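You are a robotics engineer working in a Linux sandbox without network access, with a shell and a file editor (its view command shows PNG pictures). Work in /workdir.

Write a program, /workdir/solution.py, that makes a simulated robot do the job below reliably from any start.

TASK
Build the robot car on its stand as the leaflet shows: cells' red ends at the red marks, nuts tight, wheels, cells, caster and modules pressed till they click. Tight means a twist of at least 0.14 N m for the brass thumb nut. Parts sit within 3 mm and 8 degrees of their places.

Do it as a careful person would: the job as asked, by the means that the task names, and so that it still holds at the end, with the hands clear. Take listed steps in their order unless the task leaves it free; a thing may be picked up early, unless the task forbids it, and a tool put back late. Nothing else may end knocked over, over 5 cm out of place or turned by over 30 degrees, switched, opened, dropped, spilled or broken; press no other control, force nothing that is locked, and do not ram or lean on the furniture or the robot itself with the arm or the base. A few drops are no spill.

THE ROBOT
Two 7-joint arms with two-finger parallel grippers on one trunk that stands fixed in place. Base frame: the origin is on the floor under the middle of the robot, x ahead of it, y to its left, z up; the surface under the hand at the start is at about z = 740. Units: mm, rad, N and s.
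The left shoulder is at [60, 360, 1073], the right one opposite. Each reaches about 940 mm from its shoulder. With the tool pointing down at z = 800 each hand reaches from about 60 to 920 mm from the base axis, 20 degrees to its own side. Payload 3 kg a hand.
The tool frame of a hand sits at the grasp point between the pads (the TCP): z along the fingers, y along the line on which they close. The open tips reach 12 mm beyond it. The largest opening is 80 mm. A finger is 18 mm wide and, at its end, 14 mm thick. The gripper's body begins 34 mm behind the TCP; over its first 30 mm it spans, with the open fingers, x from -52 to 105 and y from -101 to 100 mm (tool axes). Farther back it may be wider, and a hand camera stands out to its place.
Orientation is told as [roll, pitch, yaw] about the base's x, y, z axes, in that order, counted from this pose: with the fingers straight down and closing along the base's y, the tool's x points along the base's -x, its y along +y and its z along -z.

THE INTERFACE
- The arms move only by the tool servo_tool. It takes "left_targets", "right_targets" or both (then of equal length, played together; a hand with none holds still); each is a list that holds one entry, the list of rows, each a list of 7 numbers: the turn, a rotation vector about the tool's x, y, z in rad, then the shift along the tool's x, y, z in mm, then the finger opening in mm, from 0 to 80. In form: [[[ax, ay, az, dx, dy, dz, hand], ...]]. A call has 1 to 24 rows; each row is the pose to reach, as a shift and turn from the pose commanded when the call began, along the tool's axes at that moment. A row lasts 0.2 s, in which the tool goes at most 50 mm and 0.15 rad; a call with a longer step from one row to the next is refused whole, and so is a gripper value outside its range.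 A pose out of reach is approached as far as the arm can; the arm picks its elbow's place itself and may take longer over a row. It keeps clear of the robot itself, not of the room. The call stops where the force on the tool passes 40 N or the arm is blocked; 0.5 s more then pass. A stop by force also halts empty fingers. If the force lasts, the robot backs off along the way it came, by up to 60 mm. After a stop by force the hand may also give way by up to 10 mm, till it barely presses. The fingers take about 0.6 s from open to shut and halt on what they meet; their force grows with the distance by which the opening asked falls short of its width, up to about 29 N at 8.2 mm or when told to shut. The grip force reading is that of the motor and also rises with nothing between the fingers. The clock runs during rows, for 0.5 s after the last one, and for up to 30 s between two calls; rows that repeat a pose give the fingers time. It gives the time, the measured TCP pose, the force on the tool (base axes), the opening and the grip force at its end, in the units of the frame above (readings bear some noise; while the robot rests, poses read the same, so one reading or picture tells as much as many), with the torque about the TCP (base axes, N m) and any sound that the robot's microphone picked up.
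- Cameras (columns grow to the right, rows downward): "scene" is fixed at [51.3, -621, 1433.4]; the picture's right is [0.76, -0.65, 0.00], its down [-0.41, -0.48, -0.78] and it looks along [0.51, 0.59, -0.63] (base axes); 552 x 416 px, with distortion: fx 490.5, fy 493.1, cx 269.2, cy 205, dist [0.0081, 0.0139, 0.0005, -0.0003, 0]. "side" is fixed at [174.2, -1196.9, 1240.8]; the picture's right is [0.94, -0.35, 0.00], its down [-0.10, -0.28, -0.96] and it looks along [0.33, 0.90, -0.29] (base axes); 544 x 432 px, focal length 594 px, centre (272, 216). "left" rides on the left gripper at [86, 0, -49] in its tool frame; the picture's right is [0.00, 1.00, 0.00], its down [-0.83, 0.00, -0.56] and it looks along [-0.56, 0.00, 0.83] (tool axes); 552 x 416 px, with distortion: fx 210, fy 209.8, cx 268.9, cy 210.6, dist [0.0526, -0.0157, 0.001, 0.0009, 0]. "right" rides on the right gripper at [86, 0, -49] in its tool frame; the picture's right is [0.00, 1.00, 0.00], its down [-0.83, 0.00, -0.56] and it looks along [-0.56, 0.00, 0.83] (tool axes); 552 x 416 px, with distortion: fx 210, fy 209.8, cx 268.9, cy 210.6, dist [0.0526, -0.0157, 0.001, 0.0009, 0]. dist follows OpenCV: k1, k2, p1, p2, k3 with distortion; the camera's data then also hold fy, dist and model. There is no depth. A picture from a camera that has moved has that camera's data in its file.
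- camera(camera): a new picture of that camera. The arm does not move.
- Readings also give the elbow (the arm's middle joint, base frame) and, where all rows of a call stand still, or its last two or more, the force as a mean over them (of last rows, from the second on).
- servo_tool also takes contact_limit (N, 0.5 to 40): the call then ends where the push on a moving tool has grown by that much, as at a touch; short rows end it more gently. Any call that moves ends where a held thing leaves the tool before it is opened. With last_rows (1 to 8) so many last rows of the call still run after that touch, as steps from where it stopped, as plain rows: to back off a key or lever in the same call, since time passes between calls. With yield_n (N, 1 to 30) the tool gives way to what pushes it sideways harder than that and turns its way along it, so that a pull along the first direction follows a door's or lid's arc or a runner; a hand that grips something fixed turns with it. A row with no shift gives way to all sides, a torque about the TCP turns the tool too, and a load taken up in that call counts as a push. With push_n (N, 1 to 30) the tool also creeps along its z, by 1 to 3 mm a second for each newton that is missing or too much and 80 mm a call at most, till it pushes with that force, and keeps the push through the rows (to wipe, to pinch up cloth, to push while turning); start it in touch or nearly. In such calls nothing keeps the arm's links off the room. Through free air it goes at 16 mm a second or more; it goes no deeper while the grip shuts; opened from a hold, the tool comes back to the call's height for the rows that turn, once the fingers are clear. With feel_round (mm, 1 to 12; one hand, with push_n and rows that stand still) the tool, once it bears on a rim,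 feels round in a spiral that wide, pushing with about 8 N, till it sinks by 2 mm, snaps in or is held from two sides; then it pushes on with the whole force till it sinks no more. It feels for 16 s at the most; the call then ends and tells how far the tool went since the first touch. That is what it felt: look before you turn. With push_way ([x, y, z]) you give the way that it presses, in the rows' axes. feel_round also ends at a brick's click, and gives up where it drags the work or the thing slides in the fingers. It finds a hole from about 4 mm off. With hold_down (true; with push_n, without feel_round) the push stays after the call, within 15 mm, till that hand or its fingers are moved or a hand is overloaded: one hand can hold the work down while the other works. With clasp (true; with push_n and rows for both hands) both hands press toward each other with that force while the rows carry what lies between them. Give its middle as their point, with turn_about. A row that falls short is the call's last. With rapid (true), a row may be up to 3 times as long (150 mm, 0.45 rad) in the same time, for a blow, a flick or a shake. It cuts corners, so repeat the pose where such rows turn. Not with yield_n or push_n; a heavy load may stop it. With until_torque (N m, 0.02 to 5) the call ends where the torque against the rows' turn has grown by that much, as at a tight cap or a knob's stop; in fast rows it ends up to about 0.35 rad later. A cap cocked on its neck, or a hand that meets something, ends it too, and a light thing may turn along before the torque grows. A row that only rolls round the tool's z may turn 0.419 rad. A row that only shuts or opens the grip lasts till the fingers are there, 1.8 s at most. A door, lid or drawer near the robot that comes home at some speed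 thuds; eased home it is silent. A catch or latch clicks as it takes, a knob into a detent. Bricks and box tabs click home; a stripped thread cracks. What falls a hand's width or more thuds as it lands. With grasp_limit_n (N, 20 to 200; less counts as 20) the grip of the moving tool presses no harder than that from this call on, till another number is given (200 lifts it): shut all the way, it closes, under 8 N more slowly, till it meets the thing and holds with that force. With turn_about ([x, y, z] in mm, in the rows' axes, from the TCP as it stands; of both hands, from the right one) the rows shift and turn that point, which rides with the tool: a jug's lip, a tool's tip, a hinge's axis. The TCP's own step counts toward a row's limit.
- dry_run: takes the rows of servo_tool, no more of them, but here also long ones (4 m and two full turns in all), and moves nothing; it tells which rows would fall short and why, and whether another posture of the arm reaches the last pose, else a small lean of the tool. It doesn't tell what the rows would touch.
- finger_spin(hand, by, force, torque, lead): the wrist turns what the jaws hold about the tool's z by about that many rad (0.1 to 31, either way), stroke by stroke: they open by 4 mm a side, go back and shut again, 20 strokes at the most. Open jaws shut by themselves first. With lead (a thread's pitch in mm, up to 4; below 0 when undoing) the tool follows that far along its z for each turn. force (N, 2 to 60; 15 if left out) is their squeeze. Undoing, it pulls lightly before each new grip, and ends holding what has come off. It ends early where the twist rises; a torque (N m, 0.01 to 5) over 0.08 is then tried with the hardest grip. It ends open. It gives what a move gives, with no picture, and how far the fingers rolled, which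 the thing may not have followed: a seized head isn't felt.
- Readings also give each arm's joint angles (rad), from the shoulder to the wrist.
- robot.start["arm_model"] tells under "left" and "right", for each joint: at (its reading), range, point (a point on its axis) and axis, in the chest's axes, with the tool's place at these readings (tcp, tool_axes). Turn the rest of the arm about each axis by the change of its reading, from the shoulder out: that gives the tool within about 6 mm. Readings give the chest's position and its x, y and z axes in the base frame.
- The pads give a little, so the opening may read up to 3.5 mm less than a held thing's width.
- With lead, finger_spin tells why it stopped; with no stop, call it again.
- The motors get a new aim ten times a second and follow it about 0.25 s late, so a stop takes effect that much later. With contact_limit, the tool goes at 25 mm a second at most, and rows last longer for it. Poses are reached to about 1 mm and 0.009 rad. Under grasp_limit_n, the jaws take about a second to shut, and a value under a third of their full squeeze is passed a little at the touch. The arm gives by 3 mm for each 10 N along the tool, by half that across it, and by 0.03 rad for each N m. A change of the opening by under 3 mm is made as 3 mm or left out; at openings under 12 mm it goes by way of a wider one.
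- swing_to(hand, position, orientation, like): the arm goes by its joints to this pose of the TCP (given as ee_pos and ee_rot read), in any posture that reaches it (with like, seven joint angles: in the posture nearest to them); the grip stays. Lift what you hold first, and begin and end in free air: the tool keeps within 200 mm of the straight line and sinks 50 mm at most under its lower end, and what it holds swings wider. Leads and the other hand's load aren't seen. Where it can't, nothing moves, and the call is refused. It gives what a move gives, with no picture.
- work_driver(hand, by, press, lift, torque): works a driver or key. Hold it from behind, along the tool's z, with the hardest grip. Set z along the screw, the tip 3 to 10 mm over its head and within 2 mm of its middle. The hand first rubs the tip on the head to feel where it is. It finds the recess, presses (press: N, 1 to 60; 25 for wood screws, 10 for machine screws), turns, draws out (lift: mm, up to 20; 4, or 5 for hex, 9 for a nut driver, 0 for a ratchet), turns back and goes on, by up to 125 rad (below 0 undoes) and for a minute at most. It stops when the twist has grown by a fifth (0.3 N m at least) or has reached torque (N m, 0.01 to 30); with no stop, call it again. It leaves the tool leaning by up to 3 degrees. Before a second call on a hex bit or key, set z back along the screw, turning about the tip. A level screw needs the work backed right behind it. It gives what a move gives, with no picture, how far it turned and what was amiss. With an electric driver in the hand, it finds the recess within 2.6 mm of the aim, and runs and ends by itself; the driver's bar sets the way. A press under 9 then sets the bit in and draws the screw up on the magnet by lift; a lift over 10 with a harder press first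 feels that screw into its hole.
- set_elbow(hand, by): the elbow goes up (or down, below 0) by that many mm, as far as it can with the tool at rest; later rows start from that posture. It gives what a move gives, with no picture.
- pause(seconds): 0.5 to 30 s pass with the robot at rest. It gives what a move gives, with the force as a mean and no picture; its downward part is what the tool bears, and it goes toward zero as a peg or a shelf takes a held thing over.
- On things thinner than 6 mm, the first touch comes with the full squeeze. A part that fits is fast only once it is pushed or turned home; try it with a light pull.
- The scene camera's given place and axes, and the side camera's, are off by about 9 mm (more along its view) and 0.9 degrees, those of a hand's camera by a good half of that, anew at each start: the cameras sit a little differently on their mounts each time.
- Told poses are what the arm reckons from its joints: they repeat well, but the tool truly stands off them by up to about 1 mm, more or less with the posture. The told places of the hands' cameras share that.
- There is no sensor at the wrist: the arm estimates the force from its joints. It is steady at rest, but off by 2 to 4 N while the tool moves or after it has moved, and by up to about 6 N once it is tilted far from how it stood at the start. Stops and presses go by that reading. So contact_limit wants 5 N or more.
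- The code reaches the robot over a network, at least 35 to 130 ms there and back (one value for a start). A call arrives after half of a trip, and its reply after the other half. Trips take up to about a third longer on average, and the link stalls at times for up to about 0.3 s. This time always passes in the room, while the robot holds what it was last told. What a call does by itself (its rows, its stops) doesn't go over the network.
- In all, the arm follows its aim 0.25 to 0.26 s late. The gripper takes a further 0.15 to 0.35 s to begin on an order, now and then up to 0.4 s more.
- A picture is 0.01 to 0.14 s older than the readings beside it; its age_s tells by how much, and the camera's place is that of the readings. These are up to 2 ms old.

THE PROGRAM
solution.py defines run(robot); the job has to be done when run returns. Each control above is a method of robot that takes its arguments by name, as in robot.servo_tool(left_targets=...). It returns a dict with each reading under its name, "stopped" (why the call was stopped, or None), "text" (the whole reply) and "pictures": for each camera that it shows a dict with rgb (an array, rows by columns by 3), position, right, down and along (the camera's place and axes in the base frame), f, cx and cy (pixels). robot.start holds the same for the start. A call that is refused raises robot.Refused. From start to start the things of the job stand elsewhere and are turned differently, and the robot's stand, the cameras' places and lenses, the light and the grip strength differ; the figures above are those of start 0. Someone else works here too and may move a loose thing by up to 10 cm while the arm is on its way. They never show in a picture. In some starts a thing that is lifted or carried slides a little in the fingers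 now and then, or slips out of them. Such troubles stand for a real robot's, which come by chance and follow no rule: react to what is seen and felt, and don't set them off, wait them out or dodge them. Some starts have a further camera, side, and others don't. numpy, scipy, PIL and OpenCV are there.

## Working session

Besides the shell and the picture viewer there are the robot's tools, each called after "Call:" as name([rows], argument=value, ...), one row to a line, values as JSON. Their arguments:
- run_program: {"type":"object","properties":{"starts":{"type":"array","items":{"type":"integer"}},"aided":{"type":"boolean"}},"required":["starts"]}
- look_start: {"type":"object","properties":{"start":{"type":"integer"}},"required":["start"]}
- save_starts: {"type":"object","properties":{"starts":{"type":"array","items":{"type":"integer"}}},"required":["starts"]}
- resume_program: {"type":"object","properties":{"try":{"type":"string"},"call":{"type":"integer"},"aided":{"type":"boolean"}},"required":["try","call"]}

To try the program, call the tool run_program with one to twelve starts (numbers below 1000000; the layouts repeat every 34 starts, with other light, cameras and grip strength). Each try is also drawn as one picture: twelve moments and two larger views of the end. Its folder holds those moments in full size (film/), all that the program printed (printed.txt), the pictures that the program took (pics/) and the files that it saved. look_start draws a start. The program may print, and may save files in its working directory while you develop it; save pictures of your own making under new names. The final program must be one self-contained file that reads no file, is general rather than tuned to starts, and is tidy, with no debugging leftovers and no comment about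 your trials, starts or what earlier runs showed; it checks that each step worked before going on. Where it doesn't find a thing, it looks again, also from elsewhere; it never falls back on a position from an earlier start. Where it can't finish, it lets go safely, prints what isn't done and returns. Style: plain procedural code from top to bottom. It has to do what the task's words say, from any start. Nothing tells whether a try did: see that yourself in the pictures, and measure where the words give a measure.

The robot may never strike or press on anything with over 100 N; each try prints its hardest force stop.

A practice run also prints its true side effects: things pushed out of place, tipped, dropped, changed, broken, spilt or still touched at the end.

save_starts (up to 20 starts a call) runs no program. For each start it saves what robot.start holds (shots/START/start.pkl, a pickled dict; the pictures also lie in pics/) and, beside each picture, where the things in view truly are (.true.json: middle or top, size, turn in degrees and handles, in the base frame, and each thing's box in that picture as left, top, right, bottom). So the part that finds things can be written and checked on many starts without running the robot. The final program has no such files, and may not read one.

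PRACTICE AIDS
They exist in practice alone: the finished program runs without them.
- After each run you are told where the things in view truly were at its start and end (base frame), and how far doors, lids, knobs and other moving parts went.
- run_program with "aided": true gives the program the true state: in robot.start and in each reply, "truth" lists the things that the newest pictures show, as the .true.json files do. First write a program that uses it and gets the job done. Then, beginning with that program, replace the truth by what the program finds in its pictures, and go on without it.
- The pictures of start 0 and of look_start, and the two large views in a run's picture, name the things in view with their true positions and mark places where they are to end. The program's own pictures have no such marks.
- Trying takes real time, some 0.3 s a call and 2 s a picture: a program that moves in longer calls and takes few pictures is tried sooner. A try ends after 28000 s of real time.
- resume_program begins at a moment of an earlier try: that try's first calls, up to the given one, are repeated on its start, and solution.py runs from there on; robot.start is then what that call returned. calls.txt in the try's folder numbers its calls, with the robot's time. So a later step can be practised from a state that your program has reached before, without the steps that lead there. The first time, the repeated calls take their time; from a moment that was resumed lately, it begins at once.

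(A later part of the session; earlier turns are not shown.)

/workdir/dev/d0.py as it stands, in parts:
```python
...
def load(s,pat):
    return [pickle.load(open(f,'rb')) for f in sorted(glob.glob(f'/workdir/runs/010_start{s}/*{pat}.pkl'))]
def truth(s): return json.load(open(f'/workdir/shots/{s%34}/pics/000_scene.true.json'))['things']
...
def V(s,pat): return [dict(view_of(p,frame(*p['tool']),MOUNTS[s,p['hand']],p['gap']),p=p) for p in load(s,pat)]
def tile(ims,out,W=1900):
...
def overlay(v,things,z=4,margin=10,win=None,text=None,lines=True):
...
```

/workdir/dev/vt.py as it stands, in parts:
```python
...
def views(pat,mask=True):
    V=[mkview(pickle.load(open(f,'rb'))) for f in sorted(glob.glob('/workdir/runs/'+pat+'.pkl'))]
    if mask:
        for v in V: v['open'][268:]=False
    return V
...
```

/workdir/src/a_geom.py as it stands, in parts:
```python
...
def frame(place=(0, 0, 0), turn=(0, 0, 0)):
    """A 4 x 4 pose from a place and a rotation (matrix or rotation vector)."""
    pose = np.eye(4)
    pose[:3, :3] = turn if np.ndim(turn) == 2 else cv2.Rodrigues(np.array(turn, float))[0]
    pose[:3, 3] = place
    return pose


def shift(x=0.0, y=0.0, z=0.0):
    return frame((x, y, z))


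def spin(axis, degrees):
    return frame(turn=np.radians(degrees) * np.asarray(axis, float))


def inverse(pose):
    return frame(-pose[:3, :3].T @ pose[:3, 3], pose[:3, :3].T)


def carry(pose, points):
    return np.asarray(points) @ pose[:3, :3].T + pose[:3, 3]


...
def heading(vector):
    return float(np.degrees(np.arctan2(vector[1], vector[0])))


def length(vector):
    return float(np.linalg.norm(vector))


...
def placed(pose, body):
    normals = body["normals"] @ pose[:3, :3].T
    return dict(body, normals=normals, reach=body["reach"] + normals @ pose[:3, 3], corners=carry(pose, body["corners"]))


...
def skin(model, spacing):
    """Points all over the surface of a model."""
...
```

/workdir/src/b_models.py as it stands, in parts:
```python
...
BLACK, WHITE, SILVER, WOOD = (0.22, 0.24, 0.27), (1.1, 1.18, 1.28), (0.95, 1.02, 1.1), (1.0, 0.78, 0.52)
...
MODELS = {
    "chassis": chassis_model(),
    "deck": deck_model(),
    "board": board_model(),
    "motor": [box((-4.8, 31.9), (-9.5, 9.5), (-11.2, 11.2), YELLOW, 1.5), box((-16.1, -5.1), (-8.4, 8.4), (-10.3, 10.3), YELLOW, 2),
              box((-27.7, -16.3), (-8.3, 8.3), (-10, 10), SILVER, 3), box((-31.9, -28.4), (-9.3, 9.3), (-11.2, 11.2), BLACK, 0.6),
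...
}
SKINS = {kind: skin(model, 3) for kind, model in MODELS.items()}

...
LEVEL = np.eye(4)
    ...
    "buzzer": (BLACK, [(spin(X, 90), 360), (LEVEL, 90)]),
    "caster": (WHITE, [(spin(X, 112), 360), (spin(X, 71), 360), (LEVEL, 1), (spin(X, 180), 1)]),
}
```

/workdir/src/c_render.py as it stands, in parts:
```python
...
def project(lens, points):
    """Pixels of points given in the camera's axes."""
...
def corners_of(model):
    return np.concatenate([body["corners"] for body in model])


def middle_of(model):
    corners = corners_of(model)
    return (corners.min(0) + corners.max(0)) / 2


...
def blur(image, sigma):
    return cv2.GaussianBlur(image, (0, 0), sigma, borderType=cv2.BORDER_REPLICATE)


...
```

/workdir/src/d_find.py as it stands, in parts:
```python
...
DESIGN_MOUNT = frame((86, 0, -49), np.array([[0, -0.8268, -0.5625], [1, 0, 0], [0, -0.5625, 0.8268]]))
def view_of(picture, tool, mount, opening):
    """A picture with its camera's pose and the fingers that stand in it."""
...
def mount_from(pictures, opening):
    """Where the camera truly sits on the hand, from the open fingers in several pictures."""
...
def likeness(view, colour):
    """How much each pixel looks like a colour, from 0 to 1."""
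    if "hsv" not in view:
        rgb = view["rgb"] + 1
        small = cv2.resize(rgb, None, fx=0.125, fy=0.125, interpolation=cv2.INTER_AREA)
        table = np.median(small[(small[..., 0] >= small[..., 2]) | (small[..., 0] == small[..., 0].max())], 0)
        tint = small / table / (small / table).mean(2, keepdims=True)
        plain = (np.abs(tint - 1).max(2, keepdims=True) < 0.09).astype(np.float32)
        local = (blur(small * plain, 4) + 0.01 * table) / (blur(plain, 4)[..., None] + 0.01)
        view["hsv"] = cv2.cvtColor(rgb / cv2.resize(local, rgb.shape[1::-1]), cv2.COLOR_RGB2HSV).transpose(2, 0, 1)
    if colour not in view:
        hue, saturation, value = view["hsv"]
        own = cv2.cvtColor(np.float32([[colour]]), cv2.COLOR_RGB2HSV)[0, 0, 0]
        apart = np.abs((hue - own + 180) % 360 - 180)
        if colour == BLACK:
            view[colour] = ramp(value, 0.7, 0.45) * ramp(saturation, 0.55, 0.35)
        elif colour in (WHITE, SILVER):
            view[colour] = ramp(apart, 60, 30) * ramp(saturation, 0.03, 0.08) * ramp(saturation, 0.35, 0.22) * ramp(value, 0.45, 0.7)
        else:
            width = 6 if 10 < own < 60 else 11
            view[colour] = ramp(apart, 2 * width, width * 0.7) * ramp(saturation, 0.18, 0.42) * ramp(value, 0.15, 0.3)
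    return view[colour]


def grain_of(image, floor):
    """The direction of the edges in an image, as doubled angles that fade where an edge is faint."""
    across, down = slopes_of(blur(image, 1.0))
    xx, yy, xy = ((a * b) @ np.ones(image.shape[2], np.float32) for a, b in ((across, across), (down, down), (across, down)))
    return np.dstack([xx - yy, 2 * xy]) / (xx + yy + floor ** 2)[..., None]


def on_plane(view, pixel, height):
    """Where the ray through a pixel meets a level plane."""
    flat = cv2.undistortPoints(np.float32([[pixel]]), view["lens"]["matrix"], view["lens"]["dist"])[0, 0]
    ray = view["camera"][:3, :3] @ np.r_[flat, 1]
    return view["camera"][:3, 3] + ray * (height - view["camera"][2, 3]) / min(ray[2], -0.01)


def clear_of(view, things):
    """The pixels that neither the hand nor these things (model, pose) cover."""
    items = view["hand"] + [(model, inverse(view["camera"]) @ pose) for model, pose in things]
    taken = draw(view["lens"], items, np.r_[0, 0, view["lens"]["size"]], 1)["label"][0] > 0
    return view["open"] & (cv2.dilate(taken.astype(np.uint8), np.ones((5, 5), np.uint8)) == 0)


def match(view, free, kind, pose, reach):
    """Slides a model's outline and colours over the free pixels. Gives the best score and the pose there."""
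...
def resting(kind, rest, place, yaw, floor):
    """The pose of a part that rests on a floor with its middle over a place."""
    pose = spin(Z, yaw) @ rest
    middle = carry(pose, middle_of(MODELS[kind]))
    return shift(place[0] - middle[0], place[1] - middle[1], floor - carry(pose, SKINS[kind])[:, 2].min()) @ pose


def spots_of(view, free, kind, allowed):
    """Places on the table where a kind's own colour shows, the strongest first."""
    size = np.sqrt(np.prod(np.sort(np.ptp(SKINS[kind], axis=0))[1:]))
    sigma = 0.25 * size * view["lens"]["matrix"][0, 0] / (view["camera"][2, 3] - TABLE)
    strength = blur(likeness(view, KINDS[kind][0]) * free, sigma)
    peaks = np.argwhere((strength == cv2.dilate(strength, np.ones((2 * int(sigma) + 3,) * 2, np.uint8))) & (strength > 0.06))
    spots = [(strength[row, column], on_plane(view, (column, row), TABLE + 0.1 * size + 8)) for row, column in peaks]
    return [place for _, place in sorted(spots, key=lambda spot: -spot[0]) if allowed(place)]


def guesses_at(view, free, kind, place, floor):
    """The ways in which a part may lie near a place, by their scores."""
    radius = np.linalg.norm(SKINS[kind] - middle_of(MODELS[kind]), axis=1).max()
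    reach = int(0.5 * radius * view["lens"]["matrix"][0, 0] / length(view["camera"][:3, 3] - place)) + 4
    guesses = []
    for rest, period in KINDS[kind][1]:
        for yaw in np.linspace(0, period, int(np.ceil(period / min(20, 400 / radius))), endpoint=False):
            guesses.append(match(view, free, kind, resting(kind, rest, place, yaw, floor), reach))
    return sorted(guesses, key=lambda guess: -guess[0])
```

View /workdir/v/a.png

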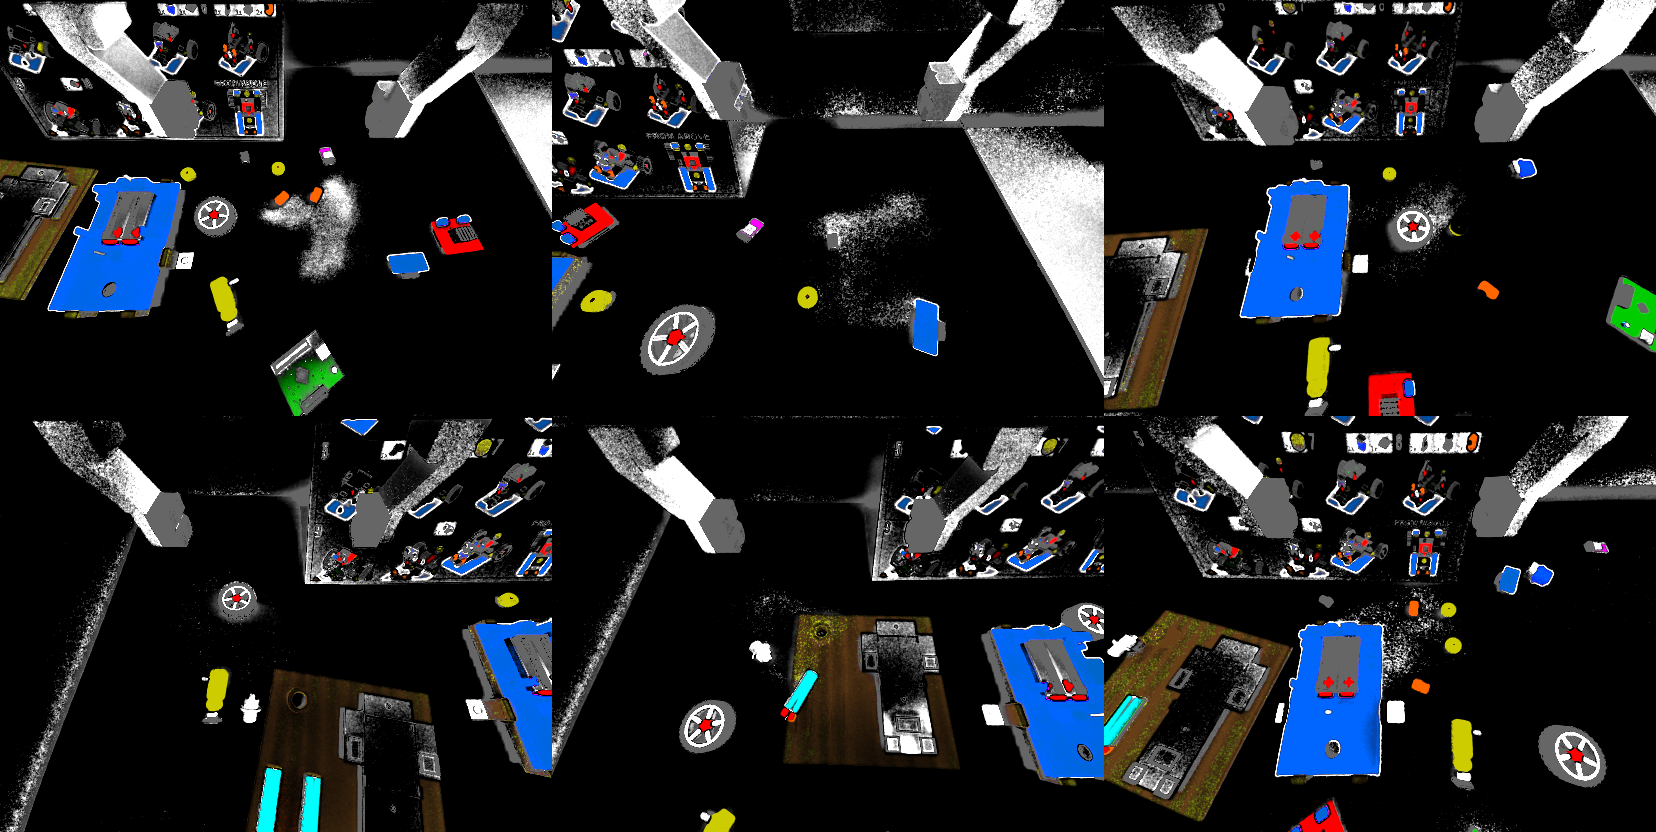

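```bash
cd /workdir; export OMP_NUM_THREADS=1 OPENBLAS_NUM_THREADS=1
sed -i 's/keepdims=True) < 0.09).astype/keepdims=True) < 0.045).astype/; s/local = (blur(small \* plain, 4) + 0.01 \* table) \/ (blur(plain, 4)/local = (blur(small * plain, 5) + 0.01 * table) \/ (blur(plain, 5)/' src/d_find.py
cat >> src/d_find.py <<'E'


def showing(view, free, kind, pose):
    """How well a view would show a part: the share of it on free pixels, and its size there in pixels a mm."""
    points = carry(inverse(view["camera"]) @ pose, SKINS[kind][::7])
    pixels = project(view["lens"], points).round().astype(int)
    inside = ((pixels >= 3) & (pixels < view["lens"]["size"] - 3)).all(1) & (points[:, 2] > 10)
    return free[pixels[inside, 1], pixels[inside, 0]].sum() / len(points), view["lens"]["matrix"][0, 0] / length(points.mean(0))


def rest_slack(kind):
    """How far a found part may be off its guess. Cells and the caster also lie askew on the board."""
    return (20, 20, 4, 8, 8, 30) if kind in ("cell", "caster") else (20, 20, 1.2, 2, 2, 30)


def search(kind, views, frees, allowed, floor_at, most=5):
    """All things of a kind that the views show at allowed places, as (quality, pose), the best first."""
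    model = MODELS[kind]
    spots = [spots_of(view, free, kind, allowed)[:most] for view, free in zip(views, frees)]
    radius = np.linalg.norm(SKINS[kind] - middle_of(model), axis=1).max()
    places = []
    for place in itertools.chain(*itertools.zip_longest(*spots)):
        if place is not None and all(length(place - other) > 0.5 * radius + 4 for other in places):
            places.append(place)
    found = []
    for place in places[:2 * most]:
        if any(quality > 0.6 and length((carry(pose, middle_of(model)) - place)[:2]) < radius for quality, pose in found):
            continue
        rough = resting(kind, KINDS[kind][1][0][0], place, 0, floor_at(kind, place))
        shown = [showing(view, free, kind, rough) for view, free in zip(views, frees)]
        order = sorted(range(len(views)), key=lambda k: -shown[k][0] ** 2 * shown[k][1])
        best = [k for k in order[:3] if k == order[0] or shown[k][0] > 0.6 and shown[k][1] > 0.6 * shown[order[0]][1]]
        guesses = guesses_at(views[best[0]], frees[best[0]], kind, place, floor_at(kind, place))
        tried = []
        for score, pose in guesses:
            if score > max(0.3, 0.85 * guesses[0][0]) and len(tried) < 4 and all(gap_between(kind, pose, other) > 6 for _, other in tried):
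                pose, agreement = fit(model, pose, [views[k] for k in best], rest_slack(kind), (2.5, 2, 1.5, 1.2, 1))
                score = np.mean([match(views[k], frees[k], kind, pose, 1)[0] for k in best])
                tried.append((0.5 * (agreement + score), pose))
        found += sorted(tried, key=lambda trial: -trial[0])[:1]
    kept = []
    for quality, pose in sorted(found, key=lambda trial: -trial[0]):
        if all(length(carry(pose, middle_of(model)) - carry(other, middle_of(model))) > 0.55 * radius for _, other in kept):
            kept.append((quality, pose))
    return kept


def gap_between(kind, pose, other):
    """The most that any point of a part moves from one pose to another."""
    points = corners_of(MODELS[kind])
    return np.linalg.norm(carry(pose, points) - carry(other, points), axis=1).max()
E
cd dev; cat > t12.py <<'E'
from d0 import *
NAME={'motor':'gear motor','deck':'upper deck','cell':'lithium cell','caster':'ball caster','wheel':'car wheel','nut':'brass thumb nut','controller':'car controller','servo':'steering servo','lamp':'headlamp','buzzer':'car buzzer','radio':'radio module'}
CNT={'motor':2,'cell':2,'wheel':2,'nut':2,'lamp':2}
for s in map(int,sys.argv[1:]):
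    t0=time.time();Vs=V(s,'survey');frees=[clear_of(v,[]) for v in Vs];things=[];car=None;board=None;out=[];ims=[]
    def allowed(p):
        if car is None: return 450<p[0]<850 and abs(p[1])<300
        x,y=p[:2]-car[:2,3]
        return -400<x<330 and abs(y)<585 and not(x>155 and abs(y)<215+(x-155)*.0)
    def floor_at(kind,p):
        if kind=='deck': return 758
        if board is not None:
            x,y,_=carry(inverse(board),p)
            if -123<x<75 and -60<y<149: return 746
        return 740
    for kind in KINDS:
        t=time.time();f=search(kind,Vs,frees,allowed,floor_at,1 if kind in('chassis','deck') else 3);n=CNT.get(kind,1);new=[]
        txt=f'{kind}:'
        for q,T in f[:n]:
            c=carry(T,middle_of(MODELS[kind]));e=min([length(c-x['centre']) for x in truth(s) if x['name']==NAME.get(kind)] or [-1]);txt+=f' {q:.2f}'+(f'({e:.0f}!)' if e>4 else '');new.append((MODELS[kind],T));things.append((kind,T))
            k=max(range(len(Vs)),key=lambda k:(lambda a:a[0]**2*a[1])(showing(Vs[k],frees[k],kind,T)))
            if kind not in('chassis','deck'): ims.append(overlay(Vs[k],[(MODELS[kind],T)],3,4,text=f'{q:.2f}'))
        if len(f)<n: txt+=' MISSING'
        txt+=f' |{f[n][0]:.2f}' if len(f)>n else ''
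        out.append(txt+f' {time.time()-t:.0f}s')
        if kind=='chassis': car=f[0][1];out.append(f'{car[:3,3]} {heading(car[:3,0]):.1f}')
        if kind=='deck' and f: board=f[0][1]
        frees=[fr&clear_of(dict(v,hand=[]),new) for v,fr in zip(Vs,frees)]
    print(s,'; '.join(out),f'T={time.time()-t0:.0f}',flush=True);tile(ims,f'f{s}');pickle.dump(things,open(f'things{s}.pkl','wb'))
E
python t12.py 0 1 & python t12.py 2 3; wait
```

```text
2 chassis: 0.93 5s; [674.88 -69.44 765.93] 0.4; deck: 0.97 1s; motor: 0.93 0.91 |0.30 6s; controller: 0.85 0s; driver: 0.93 |0.39 2s; wheel: 1.03 0.95 |0.25 2s; cell: 0.79 0.75 1s; sonar: 0.90 |0.40 1s; servo: 0.86 |0.34 1s; lamp: 0.94 0.93(6!) 1s; radio: 0.42(16!) 0s; nut: 0.93 0.92 |0.31 1s; buzzer: 0.85 |0.53 1s; caster: 0.65 |0.49 1s T=22
0 chassis: 0.92 3s; [675.95 -19.83 766.71] 0.1; deck: MISSING 2s; motor: 0.97 0.92 |0.39 6s; controller: 0.96 1s; driver: 0.93 |0.41 2s; wheel: 1.02 0.98 |0.37 2s; cell: 0.79 0.69 1s; sonar: 0.94 |0.40 1s; servo: 0.89 0s; lamp: 0.89 0.84 |0.29 2s; radio: 0.96 0s; nut: 0.95 0.94 |0.49 1s; buzzer: 0.99 |0.41 1s; caster: MISSING 1s T=23
1 chassis: 0.99 4s; [726.04  79.38 765.05] 0.0; deck: 0.34(831!) 2s; motor: 0.97 0.92 |0.35 4s; controller: 0.99 0s; driver: 0.63 |0.35 2s; wheel: 1.02 0.96 |0.35 2s; cell: 0.86 0.66(13!) 0s; sonar: 0.97 |0.38 2s; servo: 0.88 1s; lamp: 0.93 0.90(6!) |0.42 2s; radio: 0.99 0s; nut: 0.98 0.89 |0.21 1s; buzzer: 0.89 |0.43 1s; caster: 0.42(932!) |0.26 1s T=22
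3 chassis: 0.95 3s; [676.15  31.13 765.22] 0.2; deck: 0.31(809!) 2s; motor: 0.97 0.94 |0.38 5s; controller: 0.93 0s; driver: 0.91 |0.36 1s; wheel: 0.93 0.90 |0.35 2s; cell: 0.87 0.76 1s; sonar: 0.97 |0.48 2s; servo: 0.89 |0.37 1s; lamp: 0.92 0.89 |0.50 2s; radio: 0.95 0s; nut: 0.96 0.95 |0.34 1s; buzzer: 0.96 |0.55 1s; caster: 0.37(877!) |0.36 1s T=23
```

```bash
cd /workdir/dev; export OMP_NUM_THREADS=1 OPENBLAS_NUM_THREADS=1; cat > t13.py <<'E'
from d0 import *
ims=[]
for s,k in ((0,5),(0,6),(0,7),(1,6),(3,6),(3,7)):
    v=V(s,'survey')[k];o=likeness(v,WHITE);fr=clear_of(v,[])
    print(s,k,[p[:2].round() for p in spots_of(v,fr,'deck',lambda p:400<p[0]<850 and abs(p[1])<450)[:3]],[t['centre'] for t in truth(s) if t['name']=='upper deck'])
    ims+=[np.dstack([(o*fr)[::-1,::-1]*255]*3).astype(np.uint8)]
tile(ims,'a',1700)
E
python t13.py
```

```text
0 5 [array([664., 171.]), array([443., 352.]), array([623., 408.])] [[671.0, 167.0, 762.0]]
0 6 [array([624., 167.]), array([618., 411.]), array([ 751., -131.])] [[671.0, 167.0, 762.0]]
0 7 [array([604., 157.]), array([717., 129.]), array([612., 402.])] [[671.0, 167.0, 762.0]]
1 6 [array([750., 249.]), array([738., -20.])] [[734.0, 252.0, 762.0]]
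3 6 [array([690., 196.]), array([684., -50.]), array([760., 332.])] [[676.0, 202.0, 762.0]]
3 7 [array([840., 150.]), array([712., 153.]), array([612., 220.])] [[676.0, 202.0, 762.0]]
```

View /workdir/v/a.png

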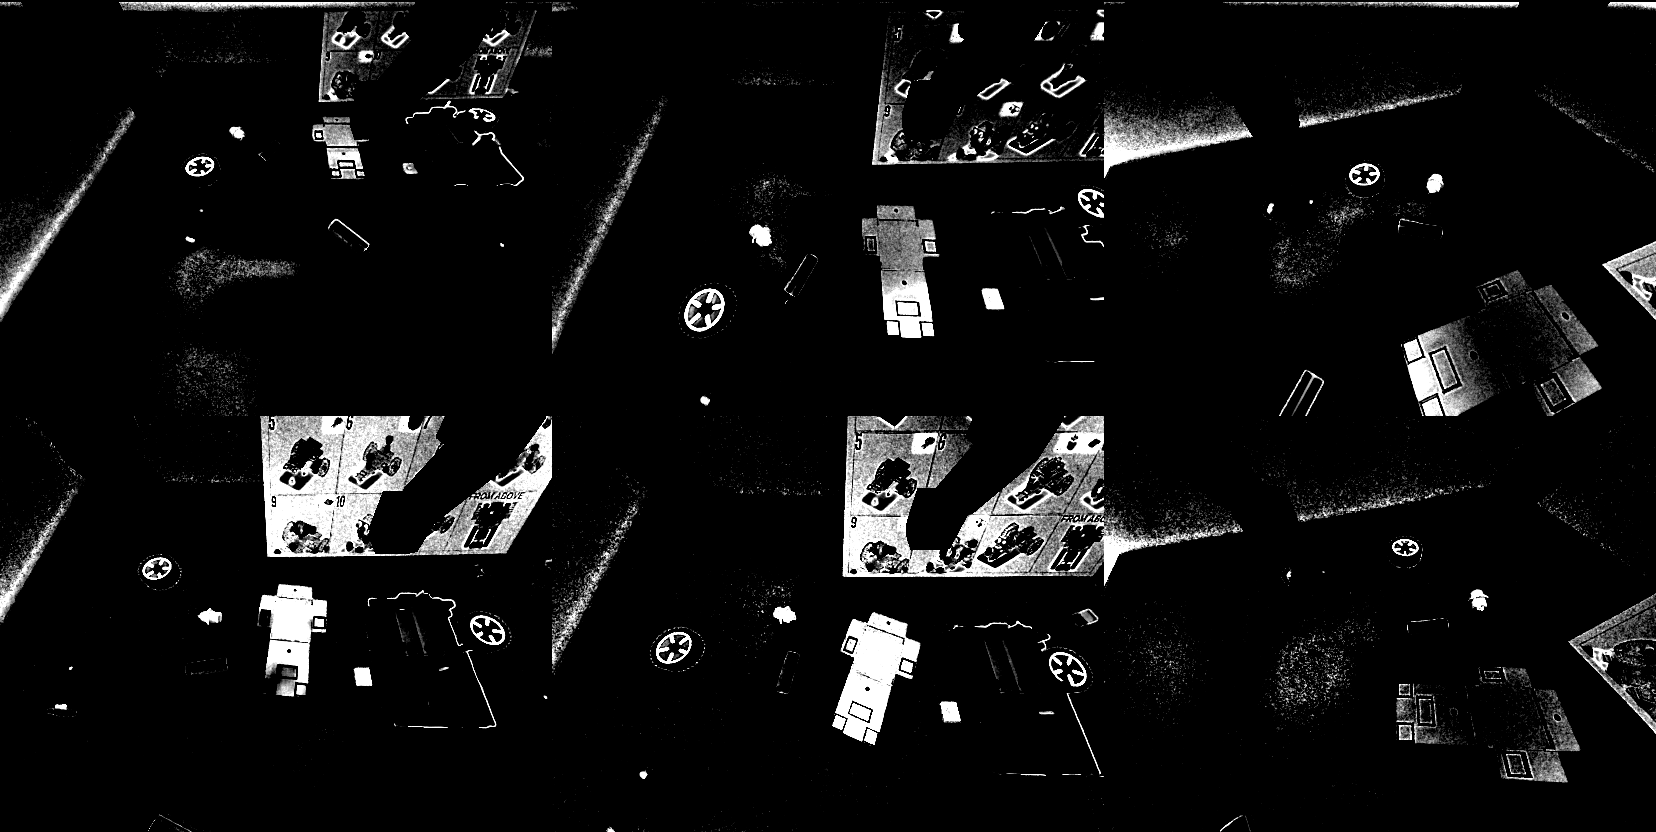

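```bash
cd /workdir; export OMP_NUM_THREADS=1 OPENBLAS_NUM_THREADS=1
python - <<'E'
s=open('src/d_find.py').read()
s=s.replace('''        table = np.median(small[(small[..., 0] >= small[..., 2]) | (small[..., 0] == small[..., 0].max())], 0)
''','''        steep = cv2.resize(np.tensordot(view["camera"][2, :3], view["lens"]["rays"][:, 0], 1), small.shape[1::-1])
        warmth = small[..., 0] / small[..., 2]
        table = np.median(small[(steep <= np.percentile(steep, 60)) & (warmth >= min(1, np.percentile(warmth, 30)))], 0)
''')
s=s.replace('''    """Places on the table where a kind's own colour shows, the strongest first."""''','''    """Places on the table where a kind's own colour shows, each with its strength."""''')
s=s.replace('''    spots = [(strength[row, column], on_plane(view, (column, row), TABLE + 0.1 * size + 8)) for row, column in peaks]
    return [place for _, place in sorted(spots, key=lambda spot: -spot[0]) if allowed(place)]
''','''    spots = [(strength[row, column], on_plane(view, (column, row), TABLE + 0.1 * size + 8)) for row, column in peaks]
    return [spot for spot in spots if allowed(spot[1])]
''')
s=s.replace('''    spots = [spots_of(view, free, kind, allowed)[:most] for view, free in zip(views, frees)]
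''','''    spots = [spot for view, free in zip(views, frees) for spot in spots_of(view, free, kind, allowed)]
''')
s=s.replace('''    for place in itertools.chain(*itertools.zip_longest(*spots)):
        if place is not None and all(''','''    for _, place in sorted(spots, key=lambda spot: -spot[0]):
        if all(''')
s=s.replace("int(0.5 * radius * view","int((0.35 * radius + 7) * view")
s=s.replace('''def search(kind, views, frees, allowed, floor_at, most=5):
    """All things of a kind that the views show at allowed places, as (quality, pose), the best first."""''','''def search(kind, views, frees, allowed, floor_at, count):
    """Looks for so many things of a kind at allowed places. Gives them as (quality, pose), the best first."""''')
s=s.replace('''    for place in places[:2 * most]:
''','''    for place in places[:4 * count + 4]:
        if sum(quality > 0.8 for quality, _ in found) >= count:
            break
''')
open('src/d_find.py','w').write(s)
E
cd dev; sed -i "s/floor_at,1 if kind in('chassis','deck') else 3)/floor_at,CNT.get(kind,1))/; s/+f' {time.time()-t:.0f}s')/)/; s/;out.append(f'{car\[:3,3\]} {heading(car\[:3,0\]):.1f}')//; s/txt=f'{kind}:'/txt=kind[:4]/" t12.py; python t12.py 0 1 2 3 4 5 & python t12.py 6 7 8 9 10 11; wait
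```

```text
6 chas 0.95; deck 0.96; moto 0.99 0.96; cont 0.98; driv 0.94; whee 1.04 0.97; cell 0.88 0.86; sona 0.92; serv 0.94; lamp 0.94 0.92; radi 0.88; nut 0.95 0.91; buzz 0.81 |0.38; cast 0.92 T=13
0 chas 0.92; deck 0.98; moto 0.97 0.92; cont 0.96; driv 0.93; whee 1.03 0.99; cell 0.78 0.71; sona 0.94; serv 0.89; lamp 0.89 0.84; radi 0.96; nut 0.96 0.94; buzz 0.99 |0.24; cast 0.53(1033!) T=14
1 chas 0.99; deck 0.98; moto 0.97 0.92; cont 0.99; driv 0.94; whee 1.01 0.96 |0.27; cell 0.87 0.78; sona 0.97; serv 0.87; lamp 0.95 0.93; radi 0.99; nut 0.96 0.89; buzz 0.90 |0.43; cast 0.51(981!) |0.45 T=17
7 chas 0.94; deck 0.11(839!); moto 0.98 0.87; cont 0.98; driv 0.91; whee 1.02 0.99; cell 0.80 0.73; sona 0.96; serv 0.85; lamp 0.91 0.87; radi 0.93; nut 0.89 0.85; buzz 0.93 |0.40; cast MISSING T=25
2 chas 0.93; deck 0.96; moto 0.93 0.90; cont 0.86; driv 0.93; whee 1.03 0.95; cell 0.76 0.76; sona 0.90; serv 0.86; lamp 0.96 0.94; radi 0.97; nut 0.93 0.92; buzz 0.85; cast 0.65 T=13
8 chas 0.94; deck 1.01; moto 0.96 0.84; cont 0.95; driv 0.98; whee 1.00 MISSING; cell 0.81 0.68; sona 0.97; serv 0.88; lamp 0.89 0.85; radi 0.91; nut 0.95 0.92; buzz 0.85 |0.45; cast 0.69 |0.19 T=14
3 chas 0.95; deck 1.00 |0.44; moto 0.97 0.94; cont 0.93; driv 0.91; whee 0.93 0.90; cell 0.87 0.77; sona 0.97; serv 0.89; lamp 0.93 0.89; radi 0.96; nut 0.96 0.95; buzz 0.96; cast MISSING T=21
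9 chas 1.00; deck 0.98; moto 0.92 0.89; cont 1.01; driv 0.89; whee 1.03 1.01; cell 0.78 0.71; sona 0.91; serv 0.81; lamp 0.88 0.87; radi 0.94; nut 0.97 0.97; buzz 0.92 |0.47; cast 0.56(8!) |0.52 T=14
4 chas 0.93; deck 0.97; moto 0.97 0.93; cont 1.00; driv 0.90; whee 0.98 0.83; cell 0.81 0.80; sona 0.95; serv 0.91; lamp 0.92 0.89; radi 0.97; nut 0.99 0.89; buzz 0.97; cast 0.41(321!) T=13
10 chas 0.93; deck 0.99; moto 0.98 0.95; cont 1.00; driv 0.88; whee 1.05 0.81; cell 0.86 0.83; sona 0.80 |0.38; serv 0.88; lamp 0.93 0.88; radi 0.97; nut 0.98 0.93; buzz 0.92 |0.20; cast 0.74 |0.27 T=14
11 chas 0.95; deck 0.98; moto 0.96 0.95; cont 0.99; driv 0.92; whee 0.98 0.88; cell 0.84 0.79; sona 0.93; serv 0.85; lamp 0.93 0.83(7!); radi 0.93; nut 0.96 0.95; buzz 0.95 |0.35; cast 0.63(8!) |0.26 T=15
5 chas 0.94; deck 0.96; moto 0.96 0.96; cont 0.98; driv 0.87; whee 0.96 0.91; cell 0.87 0.82; sona 1.01; serv 0.94; lamp 0.95 0.91; radi 0.99; nut 0.98 0.93; buzz 0.94 |0.26; cast MISSING T=18
```

```bash
cd /workdir; export OMP_NUM_THREADS=1 OPENBLAS_NUM_THREADS=1
python - <<'E'
s=open('src/d_find.py').read()
s=s.replace('''    strength = blur(likeness(view, KINDS[kind][0]) * free, sigma)
''','''    shown = likeness(view, KINDS[kind][0]) * free
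    strength = blur(shown, sigma) - blur(shown, 2 * sigma)
''').replace('(strength > 0.06))','(strength > 0.03))')
s=s.replace('''    return [spot for spot in spots if allowed(spot[1])]''','''    return [spot for spot in spots if allowed(spot[1]) and length(spot[1] - view["camera"][:3, 3]) < 2.2 * (view["camera"][2, 3] - TABLE)]''')
open('src/d_find.py','w').write(s)
E
cd dev; python t12.py 0 1 2 3 4 5 > /tmp/a & python t12.py 6 7 8 9 10 11 > /tmp/b; wait; cat /tmp/a /tmp/b | grep -oE "^[0-9]+|deck [^;]*|whee [^;]*|cast.*|[a-z]+ [^;]*(!|MISS)[^;]*" | tr '\n' ' ' | sed 's/T=[0-9]*/\n/g'
cat > t14.py <<'E'
from d0 import *
ims=[]
for s in range(12):
    th=pickle.load(open(f'things{s}.pkl','rb'));T=[T for k,T in th if k=='caster']
    if not T: continue
    T=T[0];Vs=V(s,'survey')
    for v in Vs[6:8]:
        ims+=[overlay(v,[(MODELS['caster'],T)],4,4,lines=False,text=f'{s} {np.degrees(np.arccos(T[2,2])):.0f}'),overlay(v,[(MODELS['caster'],T)],4,4)]
tile(ims,'a',1700)
E
python t14.py
```

```text
0 deck 0.98 whee 1.03 0.99 cast 0.66(4!) 
 1 deck 0.98 whee 1.01 0.96 cast 0.58 |0.42 
 2 deck 0.97 whee 1.03 0.95 cast 0.65 |0.18 
 3 deck 1.00 whee 0.93 0.89 cast 0.63(5!) |0.18 
 4 deck 0.97 whee 0.98 0.85 cast 0.71 |0.39 
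 5 deck 0.96 whee 1.05 0.96 |0.17 cast 0.88 
 6 deck 0.96 whee 1.04 0.97 |0.23 cast 0.92 
 7 deck 0.99 whee 1.02 0.99 cast 0.65(4!) |0.23 
 8 deck 1.01 whee 0.86 0.81 cast 0.69 |0.60 
 9 deck 0.98 whee 1.03 1.01 cast 0.56(8!) |0.52 
 10 deck 0.99 whee 1.05 0.61(20!) |0.34 cast 0.74 |0.39 
 11 deck 0.98 whee 0.98 0.89 cell 0.85 0.70(9!) cast 0.63(8!) |0.34 
 
```

View /workdir/v/a.png

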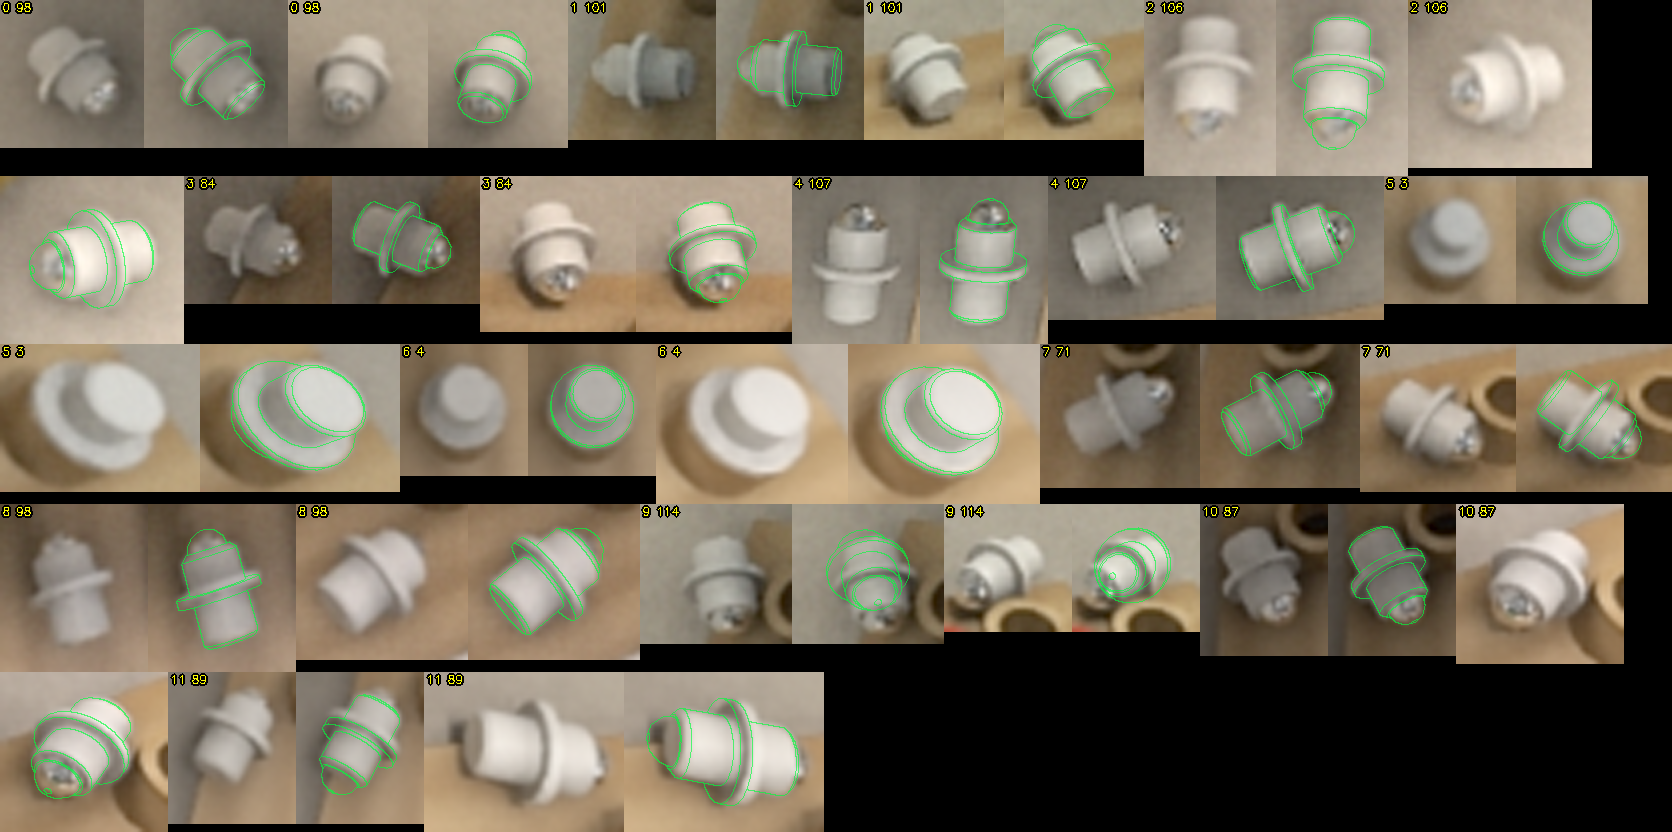

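```bash
cd /workdir/dev; export OMP_NUM_THREADS=1 OPENBLAS_NUM_THREADS=1
cat > t15.py <<'E'
from d0 import *
R0=np.diag([-1.,1,-1]);out={}
for s in range(int(sys.argv[1]),34,2):
    st=pickle.load(open(f'/workdir/shots/{s}/start.pkl','rb'));Vs=[]
    for h in('left','right'):
        tool=frame(st[h+'_ee_pos'],Rot.from_euler('xyz',st[h+'_ee_rot']).as_matrix()@R0);p=st['pictures'][h];m,a=mount_from([p],79.9)
        Vs.append(view_of(p,tool,m if a>.6 else DESIGN_MOUNT,79.9))
    f=search('chassis',Vs,[clear_of(v,[]) for v in Vs],lambda p:450<p[0]<850 and abs(p[1])<300,lambda k,p:740,1)
    T=f[0][1];st_=carry(T,(50,0,0));print(f'{s}:({T[0,3]:.0f},{T[1,3]:.0f},{heading(T[:3,0]):.0f}) q{f[0][0]:.2f} r{np.hypot(st_[0]-60,360-abs(st_[1])):.0f}',end='  ')
    pickle.dump(T,open(f'car{s}.pkl','wb'))
E
python t15.py 0 > /tmp/a & python t15.py 1 > /tmp/b; wait; cat /tmp/a /tmp/b; echo
python - <<'E'
from d0 import *
st=pickle.load(open('/workdir/shots/0/start.pkl','rb'))
for h in ('left','right'):
    m=st['arm_model'][h];print(h,m.keys());print(np.c_[m['at'],m['point'],m['axis'],m['range']]);print(m['tcp'],m['tool_axes'],st[h+'_elbow'])
print([ (s,t['tilt']) for s in range(34) for t in truth(s) if t['name']=='ball caster'])
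E
```

```text
0:(676,-21,-0) q0.94 r748  2:(675,-71,-0) q0.97 r725  4:(675,-74,-1) q0.86 r723  6:(668,-16,-0) q0.83 r742  8:(726,-20,0) q0.65 r792  10:(678,-24,0) q0.92 r747  12:(672,-17,-0) q0.92 r746  14:(677,29,-0) q0.93 r745  16:(775,-22,-0) q0.92 r836  18:(725,-17,-0) q0.96 r793  20:(677,30,0) q0.94 r744  22:(676,-21,-0) q0.97 r747  24:(734,-73,0) q0.85 r778  26:(676,-20,-0) q0.93 r748  28:(673,59,1) q0.56 r728  30:(776,-71,-0) q0.91 r819  32:(674,-70,-0) q0.96 r725  1:(729,77,-0) q0.93 r773  3:(679,31,0) q0.91 r745  5:(676,-71,-0) q0.92 r726  7:(676,28,-0) q0.94 r745  9:(725,79,0) q0.73 r768  11:(678,-70,-0) q0.96 r728  13:(728,-76,-0) q0.94 r773  15:(677,-71,-0) q0.99 r726  17:(676,-70,0) q0.97 r726  19:(728,29,-0) q0.92 r791  21:(664,29,1) q0.53 r732  23:(675,32,-0) q0.97 r742  25:(777,-70,0) q0.95 r820  27:(676,-70,-0) q0.94 r726  29:(728,-22,-0) q0.96 r794  31:(674,-68,0) q0.76 r725  33:(677,28,-0) q0.94 r745  
left dict_keys(['at', 'range', 'point', 'axis', 'slides', 'tcp', 'tool_axes'])
[[  0.19  60.   360.     0.     0.     0.    -1.    -2.86   2.86]
 [ -0.05  60.   360.     0.     0.19   0.98   0.    -1.73   1.73]
 [  0.1   44.3  363.1  315.6    0.05  -0.01  -1.    -2.86   2.86]
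 [  2.22 123.1  339.   319.7    0.29   0.96   0.01   0.1    3.04]
 [  0.01 471.5  233.2  172.3   -0.79   0.24   0.56  -2.86   2.86]
 [  0.97 471.5  233.2  172.3    0.29   0.96  -0.    -0.58   3.12]
 [  0.29 555.7  207.8   65.3    0.     0.     1.    -3.65   2.08]]
[555.7, 207.8, -34.7] [[-1.0, 0.0003, 0.0003], [0.0003, 1.0, 0.0], [-0.0003, 0.0, -1.0]] [122.9, 339.0, 1393.3]
right dict_keys(['at', 'range', 'point', 'axis', 'slides', 'tcp', 'tool_axes'])
[[   0.28   60.   -360.      0.      0.      0.      1.     -2.86    2.86]
 [  -0.14   60.   -360.      0.     -0.27    0.96    0.     -1.73    1.73]
 [   0.1    16.5  -372.4   312.7    -0.14   -0.04    0.99   -2.86    2.86]
 [   2.21   92.3  -342.    324.5    -0.37    0.93   -0.01    0.1     3.04]
 [   0.02  442.5  -203.8   212.6     0.82    0.32   -0.48   -2.86    2.86]
 [   1.07  442.5  -203.8   212.6    -0.36    0.93    0.     -0.58    3.12]
 [   0.37  524.5  -171.8   105.6     0.      0.     -1.     -3.65    2.08]]
[524.5, -171.8, 5.6] [[-1.0, 0.0003, -0.0001], [0.0003, 1.0, 0.0002], [0.0001, 0.0002, -1.0]] [91.9, -342.0, 1397.0]
[(0, 90), (1, 90), (2, 110), (3, 90), (4, 109), (5, 0), (6, 0), (7, 90), (8, 90), (9, 90), (10, 90), (11, 90), (12, 90), (13, 90), (14, 65), (15, 90), (16, 90), (17, 90), (18, 90), (19, 65), (20, 90), (21, 90), (22, 90), (23, 90), (24, 90), (25, 90), (26, 90), (27, 90), (28, 90), (29, 90), (30, 90), (31, 90), (32, 90), (33, 90)]
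```

```bash
cd /workdir; export OMP_NUM_THREADS=1 OPENBLAS_NUM_THREADS=1
python - <<'E'
s=open('src/b_models.py').read()
s=s.replace('[(spin(X, 112), 360), (spin(X, 71), 360), (LEVEL, 1), (spin(X, 180), 1)]','[(spin(X, 90), 360), (spin(X, 110), 360), (spin(X, 66), 360), (LEVEL, 1), (spin(X, 180), 1)]')
s=s.replace('''    "motor": [box''','''    "leaflet": [placed(spin(Y, 30), box((0, 2), (-210, 210), (0, 297), WHITE))],
    "motor": [box''')
s=s.replace("SKINS = {kind: skin(model, 3) for kind, model in MODELS.items()}",'SKINS = {kind: skin(model, 6 if kind in ("board", "leaflet") else 3) for kind, model in MODELS.items()}')
open('src/b_models.py','w').write(s)
E
cd dev; cat > t16.py <<'E'
from d0 import *
ims=[]
for s in range(12):
    th=dict(pickle.load(open(f'things{s}.pkl','rb')));car=th['chassis'];Vs=V(s,'survey');Vs=[Vs[k] for k in(3,4,6)];t=time.time()
    L=[placed(spin(Y,30),box((0,2),(-210,210),(0,297),WHITE))]
    best=[]
    for v in Vs: v['grain']=blur(grain_of(np.log(v['rgb']+25),.03),.7)*clear_of(v,[(MODELS['chassis'],car)])[...,None]
    def line(T,a,b):
        tot=0
        for v in Vs:
            px=project(v['lens'],carry(inverse(v['camera'])@T,np.linspace(a,b,60)));d=np.gradient(px,axis=0);d/=np.linalg.norm(d,axis=1)[:,None]+1e-9
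            g=cv2.remap(v['grain'],px[:,:1].astype(np.float32),px[:,1:].astype(np.float32),cv2.INTER_LINEAR)[:,0]
            tot+=(g[:,0]*(d[:,1]**2-d[:,0]**2)-g[:,1]*2*d[:,0]*d[:,1]).mean()
        return tot
    base=shift(car[0,3],car[1,3],740)
    S=np.array([[line(base@shift(x)@spin(Z,a),(0,-200,0),(0,200,0)) for a in np.arange(-5,5.1,.5)] for x in range(130,195)])
    pr=S.max(1);i=np.flatnonzero(pr>.7*pr.max())[0];i+=pr[i:i+4].argmax();T=base@shift(130+i)@spin(Z,-5+.5*S[i].argmax())
    e=[]
    for sg in(1,-1):
        p=np.array([line(T,(0,sg*y,0),(60,sg*y,104)) for y in range(240,180,-1)]);j=np.flatnonzero(p>.6*p.max())[0];e+=[240-j,p.max().round(1)]
    print(s,130+i,-5+.5*S[i].argmax(),pr.max().round(1),e,round(time.time()-t,1))
    if s<6: ims.append(overlay(Vs[1],[(L,T)],1,win=np.array([0,150,552,400])))
tile(ims,'a',1700)
E
python t16.py
```

```text
0 158 0.0 2.5 [np.int64(213), np.float64(2.2), np.int64(212), np.float64(0.9)] 0.5
1 156 0.5 2.5 [np.int64(212), np.float64(1.1), np.int64(213), np.float64(2.1)] 0.5
2 160 0.0 2.3 [np.int64(214), np.float64(2.6), np.int64(211), np.float64(0.4)] 0.5
3 159 0.0 2.5 [np.int64(214), np.float64(1.7), np.int64(213), np.float64(1.2)] 0.5
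4 143 0.5 2.2 [np.int64(181), np.float64(0.5), np.int64(181), np.float64(0.0)] 0.5
5 159 0.0 2.3 [np.int64(212), np.float64(2.0), np.int64(212), np.float64(0.7)] 0.5
6 140 -1.0 2.5 [np.int64(211), np.float64(2.0), np.int64(214), np.float64(0.8)] 0.5
7 158 -0.5 2.6 [np.int64(213), np.float64(1.5), np.int64(212), np.float64(1.0)] 0.5
8 156 1.5 2.3 [np.int64(210), np.float64(1.7), np.int64(214), np.float64(1.6)] 0.5
9 154 0.0 2.2 [np.int64(240), np.float64(1.3), np.int64(183), np.float64(1.6)] 0.5
10 150 0.0 2.4 [np.int64(200), np.float64(2.2), np.int64(225), np.float64(0.8)] 0.5
11 148 -1.5 2.3 [np.int64(240), np.float64(0.9), np.int64(233), np.float64(0.2)] 0.4
```

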